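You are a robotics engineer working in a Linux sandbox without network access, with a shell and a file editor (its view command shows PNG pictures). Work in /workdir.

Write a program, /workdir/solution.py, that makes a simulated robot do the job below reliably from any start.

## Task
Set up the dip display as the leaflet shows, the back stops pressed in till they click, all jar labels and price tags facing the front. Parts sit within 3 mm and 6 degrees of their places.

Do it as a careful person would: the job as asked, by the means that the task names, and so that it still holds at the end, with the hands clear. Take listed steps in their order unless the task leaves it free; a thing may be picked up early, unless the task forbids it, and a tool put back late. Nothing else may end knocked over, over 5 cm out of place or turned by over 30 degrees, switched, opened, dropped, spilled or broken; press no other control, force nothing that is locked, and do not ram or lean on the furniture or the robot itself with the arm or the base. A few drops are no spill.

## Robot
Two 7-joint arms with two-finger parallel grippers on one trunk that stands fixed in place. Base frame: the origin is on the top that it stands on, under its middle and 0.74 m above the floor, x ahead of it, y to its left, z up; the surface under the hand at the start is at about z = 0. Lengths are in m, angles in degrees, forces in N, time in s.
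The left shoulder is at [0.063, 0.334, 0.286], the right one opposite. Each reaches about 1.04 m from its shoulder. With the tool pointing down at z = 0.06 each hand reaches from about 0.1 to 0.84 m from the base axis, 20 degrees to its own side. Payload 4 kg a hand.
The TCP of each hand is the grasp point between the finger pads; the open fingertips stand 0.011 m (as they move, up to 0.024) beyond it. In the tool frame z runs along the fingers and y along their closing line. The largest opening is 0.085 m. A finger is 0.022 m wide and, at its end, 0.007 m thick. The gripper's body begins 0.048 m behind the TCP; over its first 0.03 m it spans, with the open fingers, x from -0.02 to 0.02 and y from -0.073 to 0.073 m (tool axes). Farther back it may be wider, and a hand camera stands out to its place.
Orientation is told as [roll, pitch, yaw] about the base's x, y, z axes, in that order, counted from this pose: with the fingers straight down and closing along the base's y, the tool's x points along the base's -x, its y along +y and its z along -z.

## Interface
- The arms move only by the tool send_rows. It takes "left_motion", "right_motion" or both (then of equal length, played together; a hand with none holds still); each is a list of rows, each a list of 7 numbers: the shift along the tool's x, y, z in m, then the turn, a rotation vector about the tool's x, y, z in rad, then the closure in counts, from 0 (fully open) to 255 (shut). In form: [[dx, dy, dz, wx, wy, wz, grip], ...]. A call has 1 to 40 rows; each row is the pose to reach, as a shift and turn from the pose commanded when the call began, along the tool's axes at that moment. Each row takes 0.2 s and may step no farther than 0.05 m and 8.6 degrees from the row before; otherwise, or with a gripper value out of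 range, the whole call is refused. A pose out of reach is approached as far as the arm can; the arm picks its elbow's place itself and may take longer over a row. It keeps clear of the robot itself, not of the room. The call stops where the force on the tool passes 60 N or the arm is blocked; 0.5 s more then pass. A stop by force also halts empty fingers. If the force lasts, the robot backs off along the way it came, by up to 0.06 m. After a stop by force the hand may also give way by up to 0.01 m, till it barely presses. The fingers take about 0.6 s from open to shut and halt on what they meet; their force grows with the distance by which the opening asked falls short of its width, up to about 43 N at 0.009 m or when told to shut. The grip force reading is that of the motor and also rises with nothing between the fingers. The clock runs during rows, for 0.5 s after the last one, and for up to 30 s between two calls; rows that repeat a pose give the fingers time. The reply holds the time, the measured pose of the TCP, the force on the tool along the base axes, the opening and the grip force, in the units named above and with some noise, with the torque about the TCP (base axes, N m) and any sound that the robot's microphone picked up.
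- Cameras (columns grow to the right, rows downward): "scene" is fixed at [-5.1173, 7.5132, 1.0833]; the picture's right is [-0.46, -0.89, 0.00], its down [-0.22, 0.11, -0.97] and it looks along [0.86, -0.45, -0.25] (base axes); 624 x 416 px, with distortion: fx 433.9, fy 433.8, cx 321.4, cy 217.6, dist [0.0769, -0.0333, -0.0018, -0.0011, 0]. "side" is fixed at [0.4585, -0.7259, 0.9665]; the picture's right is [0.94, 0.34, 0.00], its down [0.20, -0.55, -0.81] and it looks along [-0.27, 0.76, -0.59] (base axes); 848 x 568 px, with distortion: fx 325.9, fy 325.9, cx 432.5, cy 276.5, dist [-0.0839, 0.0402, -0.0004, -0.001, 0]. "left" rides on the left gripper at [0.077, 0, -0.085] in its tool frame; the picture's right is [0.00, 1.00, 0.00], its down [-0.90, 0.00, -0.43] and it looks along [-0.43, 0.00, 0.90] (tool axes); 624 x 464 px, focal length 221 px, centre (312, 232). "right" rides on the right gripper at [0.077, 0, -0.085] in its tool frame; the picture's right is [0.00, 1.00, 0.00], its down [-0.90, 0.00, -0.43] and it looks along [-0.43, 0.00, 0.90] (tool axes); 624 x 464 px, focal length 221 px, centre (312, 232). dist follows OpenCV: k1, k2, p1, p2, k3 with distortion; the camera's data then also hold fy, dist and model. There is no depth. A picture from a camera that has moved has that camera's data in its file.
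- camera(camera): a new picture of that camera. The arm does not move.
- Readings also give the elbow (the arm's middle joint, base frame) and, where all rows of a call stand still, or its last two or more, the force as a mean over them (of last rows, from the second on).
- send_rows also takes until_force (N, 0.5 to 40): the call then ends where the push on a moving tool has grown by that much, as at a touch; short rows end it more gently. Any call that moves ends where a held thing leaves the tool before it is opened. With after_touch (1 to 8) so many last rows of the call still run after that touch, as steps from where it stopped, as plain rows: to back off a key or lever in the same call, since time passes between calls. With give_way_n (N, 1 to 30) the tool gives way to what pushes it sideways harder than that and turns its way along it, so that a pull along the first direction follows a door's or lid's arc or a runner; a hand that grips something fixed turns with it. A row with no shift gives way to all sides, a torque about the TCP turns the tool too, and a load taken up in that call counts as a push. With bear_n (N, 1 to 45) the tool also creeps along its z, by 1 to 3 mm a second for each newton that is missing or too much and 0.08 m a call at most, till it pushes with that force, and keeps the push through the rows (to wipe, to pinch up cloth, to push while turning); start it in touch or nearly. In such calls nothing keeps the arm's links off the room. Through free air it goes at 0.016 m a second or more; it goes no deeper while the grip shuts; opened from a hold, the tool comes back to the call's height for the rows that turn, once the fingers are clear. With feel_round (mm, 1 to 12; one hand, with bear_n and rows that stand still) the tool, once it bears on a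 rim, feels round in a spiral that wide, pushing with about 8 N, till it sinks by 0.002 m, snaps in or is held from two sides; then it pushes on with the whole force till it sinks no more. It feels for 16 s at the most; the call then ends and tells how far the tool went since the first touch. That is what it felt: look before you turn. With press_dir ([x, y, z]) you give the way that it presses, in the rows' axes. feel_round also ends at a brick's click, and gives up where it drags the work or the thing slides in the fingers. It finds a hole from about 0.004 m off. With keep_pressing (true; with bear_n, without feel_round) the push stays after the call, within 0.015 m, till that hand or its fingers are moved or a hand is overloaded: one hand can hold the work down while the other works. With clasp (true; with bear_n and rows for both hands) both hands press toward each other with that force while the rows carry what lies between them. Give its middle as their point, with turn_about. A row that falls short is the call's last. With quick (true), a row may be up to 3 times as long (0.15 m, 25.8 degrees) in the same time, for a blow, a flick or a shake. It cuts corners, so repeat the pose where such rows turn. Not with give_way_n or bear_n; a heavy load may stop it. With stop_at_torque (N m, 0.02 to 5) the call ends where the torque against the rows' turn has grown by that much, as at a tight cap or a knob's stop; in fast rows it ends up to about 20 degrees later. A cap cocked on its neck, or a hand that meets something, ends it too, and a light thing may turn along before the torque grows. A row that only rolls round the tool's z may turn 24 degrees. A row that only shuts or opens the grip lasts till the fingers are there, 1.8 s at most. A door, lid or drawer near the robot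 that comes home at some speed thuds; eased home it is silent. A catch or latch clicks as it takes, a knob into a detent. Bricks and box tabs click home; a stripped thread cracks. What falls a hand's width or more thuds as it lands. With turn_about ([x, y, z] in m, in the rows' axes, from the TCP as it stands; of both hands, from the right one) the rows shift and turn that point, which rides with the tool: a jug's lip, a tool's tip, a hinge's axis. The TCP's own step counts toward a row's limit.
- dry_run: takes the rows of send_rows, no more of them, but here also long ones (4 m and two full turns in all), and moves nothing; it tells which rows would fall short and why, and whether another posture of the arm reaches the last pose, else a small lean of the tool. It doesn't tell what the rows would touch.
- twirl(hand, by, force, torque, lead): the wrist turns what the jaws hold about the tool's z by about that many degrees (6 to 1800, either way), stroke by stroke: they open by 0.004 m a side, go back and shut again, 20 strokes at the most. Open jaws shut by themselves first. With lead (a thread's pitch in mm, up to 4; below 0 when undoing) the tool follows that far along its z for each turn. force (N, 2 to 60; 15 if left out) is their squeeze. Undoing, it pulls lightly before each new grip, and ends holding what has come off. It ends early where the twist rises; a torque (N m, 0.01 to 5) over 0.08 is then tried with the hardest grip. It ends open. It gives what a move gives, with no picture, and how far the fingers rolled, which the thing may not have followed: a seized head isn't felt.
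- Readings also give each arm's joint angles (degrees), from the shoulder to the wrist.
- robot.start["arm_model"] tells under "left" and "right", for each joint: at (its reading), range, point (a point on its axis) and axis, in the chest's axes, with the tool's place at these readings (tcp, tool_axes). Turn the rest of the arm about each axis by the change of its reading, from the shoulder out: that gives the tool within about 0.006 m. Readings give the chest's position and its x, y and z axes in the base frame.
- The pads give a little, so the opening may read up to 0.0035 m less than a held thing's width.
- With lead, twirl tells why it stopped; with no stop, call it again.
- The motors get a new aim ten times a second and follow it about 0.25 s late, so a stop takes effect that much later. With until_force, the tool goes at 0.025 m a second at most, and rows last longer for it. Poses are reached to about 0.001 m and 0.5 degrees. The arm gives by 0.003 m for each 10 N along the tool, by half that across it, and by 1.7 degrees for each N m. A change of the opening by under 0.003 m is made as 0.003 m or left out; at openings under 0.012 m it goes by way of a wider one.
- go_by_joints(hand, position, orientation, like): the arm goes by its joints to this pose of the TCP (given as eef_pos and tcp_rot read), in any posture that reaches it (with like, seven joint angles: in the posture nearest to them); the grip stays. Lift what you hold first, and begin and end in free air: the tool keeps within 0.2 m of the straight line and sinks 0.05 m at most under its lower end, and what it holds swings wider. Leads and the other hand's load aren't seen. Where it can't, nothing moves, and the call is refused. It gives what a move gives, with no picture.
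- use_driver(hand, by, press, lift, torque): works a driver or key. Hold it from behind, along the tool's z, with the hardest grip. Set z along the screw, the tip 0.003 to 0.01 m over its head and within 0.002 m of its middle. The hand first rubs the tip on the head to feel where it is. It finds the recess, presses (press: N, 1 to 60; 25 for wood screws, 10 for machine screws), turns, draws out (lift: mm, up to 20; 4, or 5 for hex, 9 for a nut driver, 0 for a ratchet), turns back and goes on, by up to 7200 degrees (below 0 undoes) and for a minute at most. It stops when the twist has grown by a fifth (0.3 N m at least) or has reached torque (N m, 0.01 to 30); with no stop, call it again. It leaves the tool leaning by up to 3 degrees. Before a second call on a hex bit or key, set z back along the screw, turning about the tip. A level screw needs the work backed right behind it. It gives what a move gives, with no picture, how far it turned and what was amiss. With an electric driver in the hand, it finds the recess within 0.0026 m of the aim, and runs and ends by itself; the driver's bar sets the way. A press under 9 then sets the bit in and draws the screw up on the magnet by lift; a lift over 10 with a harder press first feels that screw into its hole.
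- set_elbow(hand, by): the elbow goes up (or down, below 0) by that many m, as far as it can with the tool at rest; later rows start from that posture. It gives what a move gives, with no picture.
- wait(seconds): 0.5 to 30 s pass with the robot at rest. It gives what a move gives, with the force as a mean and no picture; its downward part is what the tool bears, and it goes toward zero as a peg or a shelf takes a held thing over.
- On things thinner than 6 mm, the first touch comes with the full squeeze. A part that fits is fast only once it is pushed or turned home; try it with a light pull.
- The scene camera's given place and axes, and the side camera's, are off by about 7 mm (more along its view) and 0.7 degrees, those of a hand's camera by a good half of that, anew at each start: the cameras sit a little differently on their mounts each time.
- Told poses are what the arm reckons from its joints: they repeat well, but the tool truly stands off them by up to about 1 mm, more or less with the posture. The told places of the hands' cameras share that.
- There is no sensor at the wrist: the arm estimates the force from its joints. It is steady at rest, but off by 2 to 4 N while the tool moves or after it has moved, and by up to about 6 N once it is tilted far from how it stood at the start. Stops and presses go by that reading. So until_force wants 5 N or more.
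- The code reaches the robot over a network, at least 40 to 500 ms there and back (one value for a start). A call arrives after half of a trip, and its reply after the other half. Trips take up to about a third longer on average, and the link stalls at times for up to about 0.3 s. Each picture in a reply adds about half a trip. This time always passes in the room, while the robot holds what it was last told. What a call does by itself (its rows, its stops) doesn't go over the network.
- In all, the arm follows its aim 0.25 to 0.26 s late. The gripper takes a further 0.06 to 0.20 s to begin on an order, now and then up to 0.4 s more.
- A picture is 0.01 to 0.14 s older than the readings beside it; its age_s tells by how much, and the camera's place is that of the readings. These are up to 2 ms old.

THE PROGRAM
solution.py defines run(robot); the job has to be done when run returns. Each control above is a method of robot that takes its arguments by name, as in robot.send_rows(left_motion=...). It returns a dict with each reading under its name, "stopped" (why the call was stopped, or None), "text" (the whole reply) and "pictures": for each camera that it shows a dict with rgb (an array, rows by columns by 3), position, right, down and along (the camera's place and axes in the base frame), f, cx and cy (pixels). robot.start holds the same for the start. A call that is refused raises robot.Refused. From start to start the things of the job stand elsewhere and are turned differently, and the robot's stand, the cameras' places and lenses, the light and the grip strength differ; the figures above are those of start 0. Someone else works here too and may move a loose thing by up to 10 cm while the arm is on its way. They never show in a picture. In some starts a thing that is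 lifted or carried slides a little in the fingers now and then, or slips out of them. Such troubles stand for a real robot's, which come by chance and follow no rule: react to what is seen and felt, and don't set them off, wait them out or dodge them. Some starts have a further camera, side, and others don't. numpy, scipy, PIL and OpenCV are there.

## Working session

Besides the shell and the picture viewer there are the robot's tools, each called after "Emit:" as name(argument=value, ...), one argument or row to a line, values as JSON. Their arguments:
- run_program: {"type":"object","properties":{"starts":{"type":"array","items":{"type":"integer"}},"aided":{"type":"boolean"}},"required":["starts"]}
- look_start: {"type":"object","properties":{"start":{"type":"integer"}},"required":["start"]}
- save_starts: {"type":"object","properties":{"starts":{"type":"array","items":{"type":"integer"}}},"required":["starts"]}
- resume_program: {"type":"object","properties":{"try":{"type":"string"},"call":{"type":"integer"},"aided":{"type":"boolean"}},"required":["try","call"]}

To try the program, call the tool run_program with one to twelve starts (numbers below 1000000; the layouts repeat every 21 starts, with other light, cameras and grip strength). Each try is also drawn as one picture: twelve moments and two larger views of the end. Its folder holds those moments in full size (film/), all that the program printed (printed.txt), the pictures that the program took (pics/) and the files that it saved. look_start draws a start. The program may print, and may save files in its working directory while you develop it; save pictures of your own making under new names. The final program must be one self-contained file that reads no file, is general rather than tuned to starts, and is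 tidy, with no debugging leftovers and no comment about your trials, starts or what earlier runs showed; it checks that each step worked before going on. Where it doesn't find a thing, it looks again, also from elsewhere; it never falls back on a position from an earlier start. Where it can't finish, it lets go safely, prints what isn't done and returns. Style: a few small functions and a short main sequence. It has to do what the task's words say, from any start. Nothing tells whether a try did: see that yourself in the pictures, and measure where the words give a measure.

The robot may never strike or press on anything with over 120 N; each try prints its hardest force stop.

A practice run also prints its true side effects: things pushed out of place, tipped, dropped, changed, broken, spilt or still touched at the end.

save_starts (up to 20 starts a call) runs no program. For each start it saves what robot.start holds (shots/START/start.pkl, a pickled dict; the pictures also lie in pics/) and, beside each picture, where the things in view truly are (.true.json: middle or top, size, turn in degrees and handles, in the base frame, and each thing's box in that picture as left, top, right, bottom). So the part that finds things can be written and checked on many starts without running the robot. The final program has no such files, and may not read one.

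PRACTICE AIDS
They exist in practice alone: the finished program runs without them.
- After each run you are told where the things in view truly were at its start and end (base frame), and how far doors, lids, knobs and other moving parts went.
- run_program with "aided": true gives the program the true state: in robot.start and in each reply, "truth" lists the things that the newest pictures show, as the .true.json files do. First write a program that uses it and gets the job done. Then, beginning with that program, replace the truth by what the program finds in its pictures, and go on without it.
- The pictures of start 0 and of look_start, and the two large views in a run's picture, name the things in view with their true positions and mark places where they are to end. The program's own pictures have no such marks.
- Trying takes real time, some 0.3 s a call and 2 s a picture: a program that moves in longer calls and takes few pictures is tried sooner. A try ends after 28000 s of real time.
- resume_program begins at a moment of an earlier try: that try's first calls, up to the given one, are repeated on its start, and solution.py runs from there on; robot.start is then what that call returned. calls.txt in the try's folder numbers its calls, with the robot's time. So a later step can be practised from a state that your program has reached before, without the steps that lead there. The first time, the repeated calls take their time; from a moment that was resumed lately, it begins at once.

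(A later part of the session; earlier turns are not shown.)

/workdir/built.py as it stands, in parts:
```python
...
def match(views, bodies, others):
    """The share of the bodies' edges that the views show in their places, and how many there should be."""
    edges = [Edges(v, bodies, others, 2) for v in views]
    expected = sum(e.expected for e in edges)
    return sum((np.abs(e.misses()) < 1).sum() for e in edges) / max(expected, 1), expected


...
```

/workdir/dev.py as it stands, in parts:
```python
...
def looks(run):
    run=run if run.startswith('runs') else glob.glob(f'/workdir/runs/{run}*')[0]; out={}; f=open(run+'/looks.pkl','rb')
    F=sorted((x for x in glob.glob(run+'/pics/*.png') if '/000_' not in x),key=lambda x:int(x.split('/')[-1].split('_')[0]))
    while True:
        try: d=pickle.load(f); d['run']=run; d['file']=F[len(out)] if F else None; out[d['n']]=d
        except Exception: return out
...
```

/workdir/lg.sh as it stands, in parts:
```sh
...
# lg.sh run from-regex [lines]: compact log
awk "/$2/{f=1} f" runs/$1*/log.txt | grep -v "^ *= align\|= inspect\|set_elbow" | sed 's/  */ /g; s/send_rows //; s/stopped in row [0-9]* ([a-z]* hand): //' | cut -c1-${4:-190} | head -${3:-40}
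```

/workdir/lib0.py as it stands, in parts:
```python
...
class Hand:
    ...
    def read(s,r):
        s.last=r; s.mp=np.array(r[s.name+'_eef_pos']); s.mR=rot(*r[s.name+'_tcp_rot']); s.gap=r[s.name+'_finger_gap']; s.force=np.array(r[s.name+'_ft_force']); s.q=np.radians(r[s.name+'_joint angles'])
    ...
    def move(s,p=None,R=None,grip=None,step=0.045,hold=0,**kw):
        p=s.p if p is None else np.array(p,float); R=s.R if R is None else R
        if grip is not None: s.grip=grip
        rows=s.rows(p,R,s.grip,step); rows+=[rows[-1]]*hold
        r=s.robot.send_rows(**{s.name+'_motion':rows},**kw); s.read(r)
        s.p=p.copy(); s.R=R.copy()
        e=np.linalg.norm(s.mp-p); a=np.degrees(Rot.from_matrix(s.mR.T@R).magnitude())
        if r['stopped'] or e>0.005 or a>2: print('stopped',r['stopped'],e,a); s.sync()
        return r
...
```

```bash
cd /workdir; awk '/> fill/{n++} n>=3' runs/029_start154/log.txt | grep -v "set_elbow\|(peek)\|(sweep)" | sed 's/  */ /g; s/send_rows //; s/stopped in row [0-9]* ([a-z]* hand): //' | cut -c1-220 | head -110
```

```text
> fill #141 t=233 divider@[ 0. 34. 8.]/0
 = next_move divider@[186.7 157. 8.2]/-0 [290.5 -66. 8.4]/0.0 -> 1.04 divider@[186.7 157. 8.2]/-0 right grasp(w4 [ 0. 0. 47.] lean0) [290.5 -66. 8.4]/0.0 None (0.0s)
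 = next_move divider@[186.8 193. 8. ]/-0 [290.5 -66. 8.4]/0.0 -> 1.04 divider@[186.8 193. 8. ]/-0 right grasp(w4 [ 0. 0. 47.] lean0) [290.5 -66. 8.4]/0.0 None (0.0s)
 > pick #141 t=233 right divider@[186.7 157. 8.2]/-0 grasp(w4 [ 0. 0. 47.] lean0)
 #152 t=263 right 12 [187.2 157.7 99.5] F [-0.1, -0.9, 1.4] gap 0.0158 
 look #153 right (pick) divider true-est [-0.7 -0.1 -0.2] yaw 0.1 tilt 0
 = align divider@[186.7 157. 8.2]/-0 -> [-0.9 0.3 0.6]/-0.0 (0.1s)
 = measure divider@[185.9 157.2 8.4]/-0 -> divider@[185.9 157.1 8.3]/-0 (0.0s)
 #155 t=266 right 10 [185.6 157.4 55. ] F [-0.5, -1.7, 1.7] gap 0.0158 
 > put #160 t=272 right [290.5 -66. 8.4]/0.0
 #163 t=275 right [290.1 -65.5 180. ] F [-1.3, -2.3, 0.7] gap 0.0 the held thing left the tool ['heard: thud']
 !! put: Lost the divider has slipped out of the fingers
!! fill: Lost the divider has slipped out of the fingers
Mishap: the divider has slipped out of the fingers
> refind #163 t=275 divider@[289.4 -65.7 133.5]/-0
 = resting [] divider@[289.4 -65.7 133.5]/-0 [282.5 -66.9 32.5] -> divider@[257.2 -46.1 22.5]/21 up[-0. 1. 0.] (7.8s)
> fill #177 t=290 divider@[ 0. 34. 8.]/0
 = next_move divider@[257.2 -46.1 22.5]/21 up[-0. 1. 0.] [290.5 -66. 8.4]/0.0 -> 13.8 divider@[257.2 -46.1 22.5]/21 up[-0. 1. 0.] right grasp(w4 [ 0. 0. 47.] lean0) [290.5 -66. 8.4]/0.0 10.5 divider@[257.2 -46.1 22.5]/21
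 > pick #177 t=290 left divider@[257.2 -46.1 22.5]/21 up[-0. 1. 0.] grasp(w52 [55. 20. 26.] lean90)
 #185 t=343 left 12 [318.2 -49.8 87.1] F [1.8, 0.0, 0.5] gap 0.062 
 look #186 left (pick) divider true-est [ 0.5 -0.6 -0.5] yaw 12.8 tilt 90
 = align divider@[257.2 -46.1 22.5]/21 up[-0. 1. 0.] -> [1.2 0.3 0.2]/-0.0 (0.1s)
 = measure divider@[258.3 -45.9 22.7]/21 up[-0. 1. 0.] -> divider@[258.4 -45.9 22.5]/21 up[0. 1. 0.01] (0.1s)
 #188 t=346 left 10 [318.6 -50.5 42.2] F [1.0, -0.4, -0.7] gap 0.062 
 !! pick: Trouble the fingers missed the divider
!! fill: Trouble the fingers missed the divider
Mishap: the fingers missed the divider
> fill #194 t=354 divider@[ 0. 102. 8.]/0
 = next_move divider@[258.3 -45.9 22.7]/21 up[-0. 1. 0.] [290.4 2. 8.3]/0.0 -> 14.8 divider@[258.3 -45.9 22.7]/21 up[-0. 1. 0.] right grasp(w4 [-5. 0. 46.] lean20) [290.4 2. 8.3]/0.0 10.8 divider@[258.3 -45.9 22.7]/21 up
 > pick #194 t=354 left divider@[258.3 -45.9 22.7]/21 up[-0. 1. 0.] grasp(w40 [28. 22. 32.] lean90)
 #199 t=389 left 12 [296.1 -65.7 88.7] F [1.5, 0.0, 0.4] gap 0.0505 
 look #200 left (pick) divider true-est [-1.7 -0.8 -0.7] yaw 10.9 tilt 90
 = align divider@[258.3 -45.9 22.7]/21 up[-0. 1. 0.] -> [0.9 6.2 0. ]/-1.5 (0.1s)
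 = measure divider@[258. -46.4 22.7]/20 up[-0. 1. 0.] -> divider@[257.9 -46.5 22.2]/20 up[-0. 1. 0.01] (0.1s)
 #202 t=392 left 10 [295.6 -66.9 45.4] F [0.7, -0.1, 0.2] gap 0.0505 
 #206 t=396 left [295.3 -68.2 48. ] F [1.2, 0.3, -0.8] gap 0.0099 the force on the tool passed its limit at 60 N (the readings are from after the stop) 
 !! pick: Trouble the fingers missed the divider
!! fill: Trouble the fingers missed the divider
Mishap: the fingers missed the divider
> fill #208 t=399 divider@[ 0. 102. 8.]/0
 = next_move divider@[258. -46.4 22.7]/20 up[-0. 1. 0.] [290.4 2. 8.3]/0.0 -> 16.2 divider@[258. -46.4 22.7]/20 up[-0. 1. 0.] left grasp(w4 [-3. 0. 46.] lean10) [290.4 2. 8.3]/0.0 12.2 divider@[258. -46.4 22.7]/20 up[-0.
 > pick #208 t=399 right divider@[258. -46.4 22.7]/20 up[-0. 1. 0.] grasp(w52 [55. 20. 26.] lean90)
 #219 t=459 right 12 [318.3 -52.1 86.7] F [-1.5, -1.7, 1.8] gap 0.062 
 look #220 right (pick) divider true-est [ 1.3 -7.1 -0.7] yaw 12.3 tilt 90
 !! align: Lost the divider is not where it was
 !! pick: Lost the divider is not where it was
!! fill: Lost the divider is not where it was
Mishap: the divider is not where it was
> refind #220 t=459 divider@[258.6 -48.5 22.8]/18 up[-0. 1. 0.]
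 = resting [] divider@[258.6 -48.5 22.8]/18 up[-0. 1. 0.] [270. -76.6 32.6] -> divider@[260. -53.1 22.2]/18 up[0. 1. 0.] (7.1s)
> fill #235 t=476 divider@[ 0. 34. 8.]/0
 = next_move divider@[260. -53.1 22.2]/18 up[0. 1. 0.] [290.5 -66. 8.4]/0.0 -> 15.3 divider@[260. -53.1 22.2]/18 up[0. 1. 0.] left grasp(w4 [-3. 0. 46.] lean10) [290.5 -66. 8.4]/0.0 11.5 divider@[260. -53.1 22.2]/18 up[0
 > pick #235 t=476 right divider@[260. -53.1 22.2]/18 up[0. 1. 0.] grasp(w52 [55. 20. 26.] lean90)
 #239 t=514 right 12 [320. -60.3 87.1] F [-0.3, -2.3, 0.2] gap 0.062 
 look #240 right (pick) divider true-est [-0.2 -0.2 -0.2] yaw 13.5 tilt 90
 = align divider@[260. -53.1 22.2]/18 up[0. 1. 0.] -> [0.5 0.3 0.4]/-0.0 (0.1s)
 = measure divider@[260.4 -53. 22.6]/18 up[0. 1. 0.] -> divider@[260.4 -53. 22.4]/18 up[0. 1. 0.01] (0.1s)
 #242 t=517 right 10 [321.5 -60.3 42.9] F [-0.2, -0.6, 0.7] gap 0.062 
 #246 t=521 right [322.1 -58.4 48.2] F [-0.7, 0.2, 3.4] gap 0.0165 the force on the tool passed its limit at 60 N (the readings are from after the stop) 
 !! pick: Trouble the fingers missed the divider
!! fill: Trouble the fingers missed the divider
Mishap: the fingers missed the divider
> fill #248 t=524 divider@[ 0. 34. 8.]/0
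 = next_move divider@[260.4 -53. 22.6]/18 up[0. 1. 0.] [290.5 -66. 8.4]/0.0 -> 16.2 divider@[260.4 -53. 22.6]/18 up[0. 1. 0.] left grasp(w4 [-3. 0. 46.] lean10) [290.5 -66. 8.4]/0.0 11.2 divider@[260.4 -53. 22.6]/18 up[0
 > pick #248 t=524 right divider@[260.4 -53. 22.6]/18 up[0. 1. 0.] grasp(w52 [55. 20. 26.] lean90)
 #253 t=564 right 12 [320. -60.5 87.4] F [-0.4, 0.4, 1.0] gap 0.062 
 look #254 right (pick) divider true-est [-3.6 4.7 -0.6] yaw 9.5 tilt 90
 = align divider@[260.4 -53. 22.6]/18 up[0. 1. 0.] -> [-11.6 -30.2 -0.1]/7.3 (0.1s)
 = measure divider@[253.4 -49.5 22.4]/26 up[0. 1. 0.] -> divider@[253.4 -49.5 22.1]/26 up[-0. 1. 0.01] (0.0s)
 #256 t=568 right 10 [314.1 -48. 42.7] F [-0.8, -1.0, 1.3] gap 0.062 
 #260 t=572 right [315. -46.7 48. ] F [-1.0, -2.0, -0.3] gap 0.0 the held thing left the tool 
 !! pick: Trouble the fingers missed the divider
!! fill: Trouble the fingers missed the divider
Mishap: the fingers missed the divider
> fill #262 t=575 divider@[ 0. 102. 8.]/0
 = next_move divider@[253.4 -49.5 22.4]/26 up[0. 1. 0.] [290.4 2. 8.3]/0.0 -> 17.4 divider@[253.4 -49.5 22.4]/26 up[0. 1. 0.] left grasp(w4 [-5. 0. 46.] lean20) [290.4 2. 8.3]/0.0 14.3 divider@[253.4 -49.5 22.4]/26 up[0.
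 > pick #262 t=575 right divider@[253.4 -49.5 22.4]/26 up[0. 1. 0.] grasp(w40 [28. 22. 32.] lean90)
 #269 t=618 right 12 [292.1 -66. 88.9] F [-1.6, -0.9, 1.3] gap 0.0502 
 look #270 right (pick) divider true-est [-9.7 15.9 -0.4] yaw 27.2 tilt 90
 !! align: Lost the divider is not where it was
 !! pick: Lost the divider is not where it was
!! fill: Lost the divider is not where it was
Mishap: the divider is not where it was
> refind #270 t=618 divider@[251.6 -50.6 21.9]/27 up[0. 1. 0.]
 = resting [] divider@[251.6 -50.6 21.9]/27 up[0. 1. 0.] [274. -46.6 32.7] -> divider@[240. -35.2 22.1]/35 up[-0. 1. -0.] (7.0s)
> fill #285 t=639 divider@[ 0. 102. 8.]/0
 = next_move divider@[240. -35.2 22.1]/35 up[-0. 1. -0.] [290.4 2. 8.3]/0.0 -> 16.7 divider@[240. -35.2 22.1]/35 up[-0. 1. -0.] right grasp(w4 [ 3. 0. 46.] lean10) [290.4 2. 8.3]/0.0 12.7 divider@[240. -35.2 22.1]/35 up[
 > pick #285 t=639 left divider@[240. -35.2 22.1]/35 up[-0. 1. -0.] grasp(w52 [-55. 20. 26.] lean90)
 #294 t=696 left 12 [210.6 -87.4 87.1] F [1.1, -0.2, -0.6] gap 0.062 
 look #295 left (pick) divider true-est [-0. -0.5 -0.1] yaw 17.8 tilt 90
 = align divider@[240. -35.2 22.1]/35 up[-0. 1. -0.] -> [ 0. -0.6 0.4]/0.0 (0.0s)
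 = measure divider@[240.1 -35.7 22.5]/35 up[-0. 1. -0.] -> divider@[240. -35.8 22.3]/35 up[-0. 1. 0.01] (0.0s)
 #297 t=699 left 10 [209.7 -88.8 41.8] F [1.4, 0.3, -0.5] gap 0.062 
 !! pick: Trouble the fingers missed the divider
!! fill: Trouble the fingers missed the divider
Mishap: the fingers missed the divider
> fill #303 t=707 divider@[ 0. 34. 8.]/0
 = next_move divider@[240.1 -35.7 22.5]/35 up[-0. 1. -0.] [290.5 -66. 8.4]/0.0 -> 15.7 divider@[240.1 -35.7 22.5]/35 up[-0. 1. -0.] right grasp(w4 [ 5. 0. 46.] lean20) [290.5 -66. 8.4]/0.0 11.7 divider@[240.1 -35.7 22.5]
 > pick #303 t=707 left divider@[240.1 -35.7 22.5]/35 up[-0. 1. -0.] grasp(w40 [-28. 22. 32.] lean90)
 #308 t=742 left 12 [235.6 -77.6 89.1] F [0.8, -0.5, 0.4] gap 0.0505 
 look #309 left (pick) divider true-est [ 2.9 -2. -0.5] yaw 39.7 tilt 90
 = align divider@[240.1 -35.7 22.5]/35 up[-0. 1. -0.] -> [ 5.2 8.6 -0. ]/-2.5 (0.1s)
 = measure divider@[243.4 -37.8 22.4]/33 up[-0. 1. -0.] -> divider@[243.4 -37.8 22.3]/33 up[-0. 1. 0.01] (0.1s)
 #311 t=745 left 10 [237.6 -79.7 44.1] F [0.8, -0.7, 0.1] gap 0.0505 
 !! pick: Trouble the fingers missed the divider
!! fill: Trouble the fingers missed the divider
Mishap: the fingers missed the divider
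> fill #317 t=753 divider@[ 0. 34. 8.]/0
 = next_move divider@[243.4 -37.8 22.4]/33 up[-0. 1. -0.] [290.5 -66. 8.4]/0.0 -> 15.8 divider@[243.4 -37.8 22.4]/33 up[-0. 1. -0.] left grasp(w4 [-5. 0. 46.] lean20) [290.5 -66. 8.4]/0.0 12.8 divider@[243.4 -37.8 22.4]/
 > pick #317 t=753 right divider@[243.4 -37.8 22.4]/33 up[-0. 1. -0.] grasp(w40 [28. 22. 32.] lean90)
```

```bash
cd /workdir; cat > tx.sh <<'EOF'
#!/bin/bash
# tx.sh run from to hand: compact readings
python3 - "$@" <<'PY'
import sys,re,glob
run,a,b,h=sys.argv[1:5]
for blk in open(glob.glob(f'/workdir/runs/{run}*')[0]+'/texts.txt').read().split('--- ')[1:]:
    n=int(blk.split()[0])
    if int(a)<=n<=int(b):
        L=blk.strip().split('\n'); keep=[l.split(': ',1)[1] for l in L if re.match(f'(t|{h}_(eef_pos|tcp_rot|ft_force|finger_gap|grip_force)):',l)]
        print(re.sub("[(),']",'',L[0]),*keep,*[l[:100] for l in L[1:] if not re.match('t:|left|right|chest',l)])
PY
EOF
chmod +x tx.sh; ./tx.sh 029_start154 188 193 left; ./tx.sh 029_start154 202 207 left; ./tx.sh 029_start154 297 302 left;  ./tx.sh 029_start154 311 316 left; awk '/> fill #317/{f=1} f' runs/029_start154/log.txt | grep -v "set_elbow\|(peek)\|(sweep)\|= align\|= measure\|!! \|next_move" | sed 's/  */ /g; s/send_rows //; s/stopped in row [0-9]* ([a-z]* hand): //' | cut -c1-200 | head -90
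```

```text
188 send_rows [left_motion 6 until_force 10] 345.8 [0.3186, -0.0505, 0.0422] [0.2, -0.2, -159.1] [1.0, -0.4, -0.7] 0.062 0.1
189 send_rows [left_motion 1] 346.8 [0.3187, -0.0507, 0.0426] [0.2, -0.2, -159.1] [1.0, -0.5, -0.6] 0.062 0.0
190 send_rows [left_motion 1] 347.6 [0.3198, -0.0499, 0.0425] [-0.2, 0.1, -158.6] [0.8, 0.3, -0.4] 0.062 0.1
191 send_rows [left_motion 1] 348.5 [0.3186, -0.0496, 0.0436] [-0.2, 0.1, -158.6] [1.4, 0.5, -0.6] 0.062 0.0
192 send_rows [left_motion 2] 350.4 [0.3193, -0.0517, 0.0473] [0.3, 0.0, -158.9] [0.4, 0.8, 8.2] 0.0 41.0
193 send_rows [left_motion 2] 352.5 [0.3193, -0.0518, 0.0475] [0.2, 0.0, -158.9] [1.0, 0.2, -0.4] 0.0624 0.1
202 send_rows [left_motion 6 until_force 10] 392.4 [0.2956, -0.0669, 0.0454] [-0.2, 0.1, -160.2] [0.7, -0.1, 0.2] 0.0505 0.0
203 send_rows [left_motion 1] 393.2 [0.2956, -0.0672, 0.0442] [0.3, -0.1, -160.2] [0.1, -0.4, 0.8] 0.0505 0.1
204 send_rows [left_motion 1] 394.3 [0.2942, -0.0671, 0.0445] [0.0, 0.0, -160.6] [1.3, -0.8, 0.5] 0.0505 0.1
205 send_rows [left_motion 1] 395.1 [0.2953, -0.0675, 0.0448] [0.0, 0.0, -160.6] [1.5, 0.1, 0.4] 0.0505 0.1
206 send_rows [left_motion 2] 396.4 [0.2953, -0.0682, 0.048] [-0.2, 0.1, -160.2] [1.2, 0.3, -0.8] 0.0099 0.4 stops so far: 1, the hardest at 60 N stopped in row 1 (left hand): the force on the tool passed its limit at 60 N (the readings are from 
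207 send_rows [left_motion 2] 398.2 [0.2953, -0.0682, 0.0479] [-0.2, 0.1, -160.2] [1.1, 0.3, -0.6] 0.0502 0.1 stops so far: 1, the hardest at 60 N
297 send_rows [left_motion 6 until_force 10] 699.2 [0.2097, -0.0888, 0.0418] [-0.1, 0.0, 35.3] [1.4, 0.3, -0.5] 0.062 0.2 stops so far: 2, the hardest at 60 N
298 send_rows [left_motion 1] 700.1 [0.2097, -0.0887, 0.0434] [-0.2, 0.0, 35.3] [1.1, 0.1, 0.2] 0.062 0.1 stops so far: 2, the hardest at 60 N
299 send_rows [left_motion 1] 701.0 [0.2105, -0.089, 0.042] [0.6, 0.1, 35.3] [0.5, 0.4, -1.0] 0.062 0.0 stops so far: 2, the hardest at 60 N
300 send_rows [left_motion 1] 701.9 [0.2104, -0.0885, 0.0425] [-0.2, 0.0, 35.3] [0.3, 0.8, -0.5] 0.062 0.0 stops so far: 2, the hardest at 60 N
301 send_rows [left_motion 2] 704.0 [0.2107, -0.0902, 0.0476] [-0.4, 0.1, 35.3] [0.2, -0.1, 8.9] 0.0 40.1 stops so far: 2, the hardest at 60 N
302 send_rows [left_motion 2] 705.9 [0.2106, -0.09, 0.0479] [-0.5, 0.0, 35.3] [1.6, -0.9, -1.7] 0.0624 0.2 stops so far: 2, the hardest at 60 N
311 send_rows [left_motion 6 until_force 10] 745.4 [0.2376, -0.0797, 0.0441] [0.2, -0.2, 32.6] [0.8, -0.7, 0.1] 0.0505 0.0 stops so far: 2, the hardest at 60 N
312 send_rows [left_motion 1] 746.2 [0.2363, -0.0792, 0.0442] [-0.2, 0.1, 32.6] [0.8, -0.8, 0.0] 0.0505 0.1 stops so far: 2, the hardest at 60 N
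313 send_rows [left_motion 1] 747.1 [0.2376, -0.0799, 0.0447] [0.1, -0.2, 33.1] [1.1, 0.3, -0.4] 0.0505 0.1 stops so far: 2, the hardest at 60 N
314 send_rows [left_motion 1] 748.0 [0.2366, -0.0806, 0.0447] [0.1, 0.3, 32.6] [0.0, 0.3, -0.8] 0.0505 0.0 stops so far: 2, the hardest at 60 N
315 send_rows [left_motion 2] 750.3 [0.2367, -0.0806, 0.0475] [-0.3, 0.2, 32.7] [0.3, 0.5, 6.2] 0.0 40.9 stops so far: 2, the hardest at 60 N
316 send_rows [left_motion 2] 752.2 [0.2368, -0.0809, 0.0473] [-0.1, 0.2, 32.6] [0.5, -0.4, -0.4] 0.0505 0.1 stops so far: 2, the hardest at 60 N
> fill #317 t=753 divider@[ 0. 34. 8.]/0
 > pick #317 t=753 right divider@[243.4 -37.8 22.4]/33 up[-0. 1. -0.] grasp(w40 [28. 22. 32.] lean90)
 #329 t=810 right 12 [284.5 -48.7 88.9] F [-0.5, -0.9, 0.4] gap 0.0502 
 look #330 right (pick) divider true-est [ 0.5 -0.3 -0.4] yaw 39.3 tilt 90
 #332 t=813 right 10 [285.3 -49.2 44.1] F [-1.1, -0.8, 1.0] gap 0.0502 
 #340 t=822 right [315.6 -34.8 189.9] F [-1.4, -2.3, 0.6] gap 0.0026 the held thing left the tool 
Mishap: the divider has slipped out of the fingers
> refind #340 t=822 divider@[288.5 -53.9 155.2]/77 up[0.11 0.93 0.35]
 = resting [] divider@[288.5 -53.9 155.2]/77 up[0.11 0.93 0.35] [135. -26.6 35.1] -> divider@[ 89.1 -22.3 2.6]/66 up[0. 1. 0.] (5.6s)
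> fill #354 t=838 divider@[ 0. 102. 8.]/0
 > pick #354 t=838 right divider@[ 89.1 -22.3 2.6]/66 up[0. 1. 0.] grasp(w40 [ 0. 22. 32.] lean90)
 #358 t=878 right 12 [118.6 -35.2 69.6] F [0.2, -0.4, -0.9] gap 0.0502 
 look #359 right (pick) divider true-est [ 0.1 -0.1 -0.6] yaw -5.8 tilt 90
 #361 t=880 right 10 [118.6 -34.8 24.3] F [-2.6, -0.4, 0.0] gap 0.0502 
 #365 t=885 right [117.4 -34.2 27.9] F [-2.3, 0.3, 10.9] gap 0.0 
Mishap: the fingers missed the divider
> fill #367 t=888 divider@[ 0. 102. 8.]/0
 > pick #367 t=888 right divider@[ 88.9 -22.1 2.2]/66 up[0. 1. 0.] grasp(w40 [ 0. 22. 32.] lean90)
 #372 t=929 right 12 [117.7 -36.1 69.3] F [-0.9, -1.9, -0.3] gap 0.0505 
 look #373 right (pick) divider true-est [ 1.4 0.8 -0.2] yaw 0.2 tilt 90
 #375 t=932 right 10 [120.3 -33.7 24.3] F [-2.2, -2.5, 1.7] gap 0.0505 
 #379 t=937 right [120.3 -34.2 27.9] F [0.7, -1.5, 9.5] gap 0.0 
Mishap: the fingers missed the divider
> fill #381 t=940 divider@[ 0. 34. 8.]/0
 > pick #381 t=940 left divider@[ 89. -25.8 2.4]/75 up[0. 1. 0.] grasp(w52 [-62. 19. 26.] lean90)
 #383 dry right hand would fall short: row 28, 29 (row 28: joint 6, 7 at its end (1 is at the shoulder); short by 0.008 m and 114.0 degrees;
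 #384 dry right hand would fall short: row 28, 29 (row 28: joint 6, 7 at its end (1 is at the shoulder); short by 0.008 m and 114.0 degrees;
 #385 dry right hand would fall short: row 28, 29 (row 28: joint 6, 7 at its end (1 is at the shoulder); short by 0.008 m and 113.0 degrees;
 #386 dry right hand would fall short: row 28, 29 (row 28: joint 6, 7 at its end (1 is at the shoulder); short by 0.008 m and 114.0 degrees;
 #387 dry right hand would fall short: row 28, 29 (row 28: joint 6, 7 at its end (1 is at the shoulder); short by 0.008 m and 114.0 degrees;
 #388 dry right hand would fall short: row 28, 29 (row 28: joint 6, 7 at its end (1 is at the shoulder); short by 0.008 m and 114.0 degrees;
 #389 dry right hand would fall short: row 28, 29 (row 28: joint 6, 7 at its end (1 is at the shoulder); short by 0.008 m and 114.0 degrees;
 > swing #389 t=972 right [ -63.1 -668.5 340. ]/-110.0 0.085 <<run_path>.Scene object at 0x7ff5634dcc50> <<run_path>.Scene object at 0x7ff5634dc5d0>
 #393 t=988 go_by_joints right [ -62.9 -668.1 339.9] F [0.4, -1.1, -1.0] gap 0.0851 
 #399 t=1004 left 12 [ 95.2 -107.3 64.3] F [0.8, -0.4, 0.2] gap 0.0624 
 look #400 left (pick) divider true-est [-15.1 5.4 -0.4] yaw -8.3 tilt 90
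Mishap: the divider is not where it was
> refind #400 t=1004 divider@[ 90.7 -24. 2.4]/73 up[0. 1. 0.]
 = resting [] divider@[ 90.7 -24. 2.4]/73 up[0. 1. 0.] [100.2 -34.4 32.6] -> divider@[ 74.4 -21.1 2.2]/76 up[0. 1. 0.] (6.0s)
> fill #420 t=1041 divider@[ 0. 34. 8.]/0
 > pick #420 t=1041 right divider@[ 74.4 -21.1 2.2]/76 up[0. 1. 0.] grasp(w52 [62. 19. 26.] lean90)
 #425 t=1083 right 12 [117.8 48.1 63.2] F [-1.4, -0.5, 0.2] gap 0.0624 
 look #426 right (pick) divider true-est [-0.7 0.3 -0.2] yaw -9.2 tilt 90
 #428 t=1086 right 10 [113.6 33.2 21.6] F [1.1, -0.2, -0.4] gap 0.0624 
 #436 t=1095 right [156.8 31.5 181.8] F [-0.2, -0.8, 0.4] gap 0.0063 the held thing left the tool 
Mishap: the divider has slipped out of the fingers
> refind #436 t=1095 divider@[134.1 -27.2 148.1]/91 up[0.17 0.98 0.08]
 = resting [] divider@[134.1 -27.2 148.1]/91 up[0.17 0.98 0.08] [103. -67.3 32.6] -> divider@[ 75.7 -87.4 2.7]/-68 up[ 0. -1. -0.] (6.2s)
> fill #452 t=1113 divider@[ 0. 102. 8.]/0
 > pick #452 t=1113 left divider@[ 75.7 -87.4 2.7]/-68 up[ 0. -1. -0.] grasp(w40 [ 28. -22. 32.] lean90)
 #461 t=1168 left 12 [ 115.5 -101.8 69.8] F [2.1, -0.7, -0.5] gap 0.0505 
 look #462 left (pick) divider true-est [ 0.2 -0.4 -0.7] yaw -9.1 tilt 90
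 #464 t=1171 left 10 [ 116.9 -102. 24.2] F [1.3, 0.2, 0.6] gap 0.0505 
 > pick #473 t=1187 right divider@[369. 16.1 221.8]/150 up[-0. -0.71 0.71] grasp(w4 [-33. 0. 48.] lean10)
 look #480 right (pick) divider true-est [-0.8 -1.2 -0.1] yaw -0.1 tilt 46
Mishap: the divider is not where it should be
> set_aside #480 t=1200 left
 #489 t=1219 left 12 [261.8 382.3 140.5] F [-0.7, -0.4, 1.6] gap 0.0399 
 #490 t=1225 left 8 [262.8 382.4 38.3] F [-0.9, -0.4, 2.0] gap 0.0399 touch 
= set_aside -> divider@[290.9 375.1 0.7]/150 up[-0. -0.71 0.71] (0.2s)
> refind #492 t=1227 divider@[290.9 375.1 0.7]/150 up[-0. -0.71 0.71]
 = resting [] divider@[290.9 375.1 0.7]/150 up[-0. -0.71 0.71] [276.4 359.1 32.6] -> divider@[293.7 379.1 1.6]/150 up[ 0. -1. 0.] (5.4s)
> fill #508 t=1252 divider@[ 0. 102. 8.]/0
 > pick #508 t=1252 left divider@[293.7 379.1 1.6]/150 up[ 0. -1. 0.] grasp(w52 [-55. -20. 26.] lean90)
 #512 t=1290 left 12 [328.9 329.4 66.4] F [1.5, -2.0, -0.2] gap 0.0624 
 look #513 left (pick) divider true-est [0.3 0.5 0.4] yaw -9.1 tilt 90
 #515 t=1292 left 10 [329.6 328.9 22.5] F [0.8, -0.4, 0.4] gap 0.0624 
 #519 t=1297 left [329.7 329.2 27.4] F [1.1, -1.0, 11.3] gap 0.0 
Mishap: the fingers missed the divider
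> fill #521 t=1301 divider@[ 0. 34. 8.]/0
 > pick #521 t=1301 right divider@[294.5 379.2 2.4]/150 up[ 0. -1. 0.] grasp(w52 [-58. -20. 26.] lean90)
 #527 dry right hand would fall short: row 17, 18, 19, 20, 21, 22, 23 (row 17: joint 6 at its end (1 is at the shoulder); short by 0.035 m a
 #528 dry right hand would fall short: row 17, 18, 19, 20, 21, 22, 23 (row 17: joint 6 at its end (1 is at the shoulder); short by 0.035 m a
 #529 dry right hand would fall short: row 19, 20, 21, 22, 23 (row 19: joint 6 at its end (1 is at the shoulder); short by 0.041 m and 5.0 d
 #530 dry right hand would fall short: row 17, 18, 19, 20, 21, 22, 23 (row 17: joint 6 at its end (1 is at the shoulder); short by 0.035 m a
 > swing #530 t=1340 right [339. 323.7 66.4]/150.1 0.062 <<run_path>.Scene object at 0x7ff565edb2d0> <<run_path>.Scene object at 0x7ff565ed9dd0>
Mishap: the right hand finds no way
Stopped: too many mishaps. Not done: divider, divider, stop, stop, stop, fence, red jar, yellow jar, green jar, red jar, yellow jar, green jar, red tag, yellow tag, green tag, flag
END t=1350 cpu=837 calls=534
```

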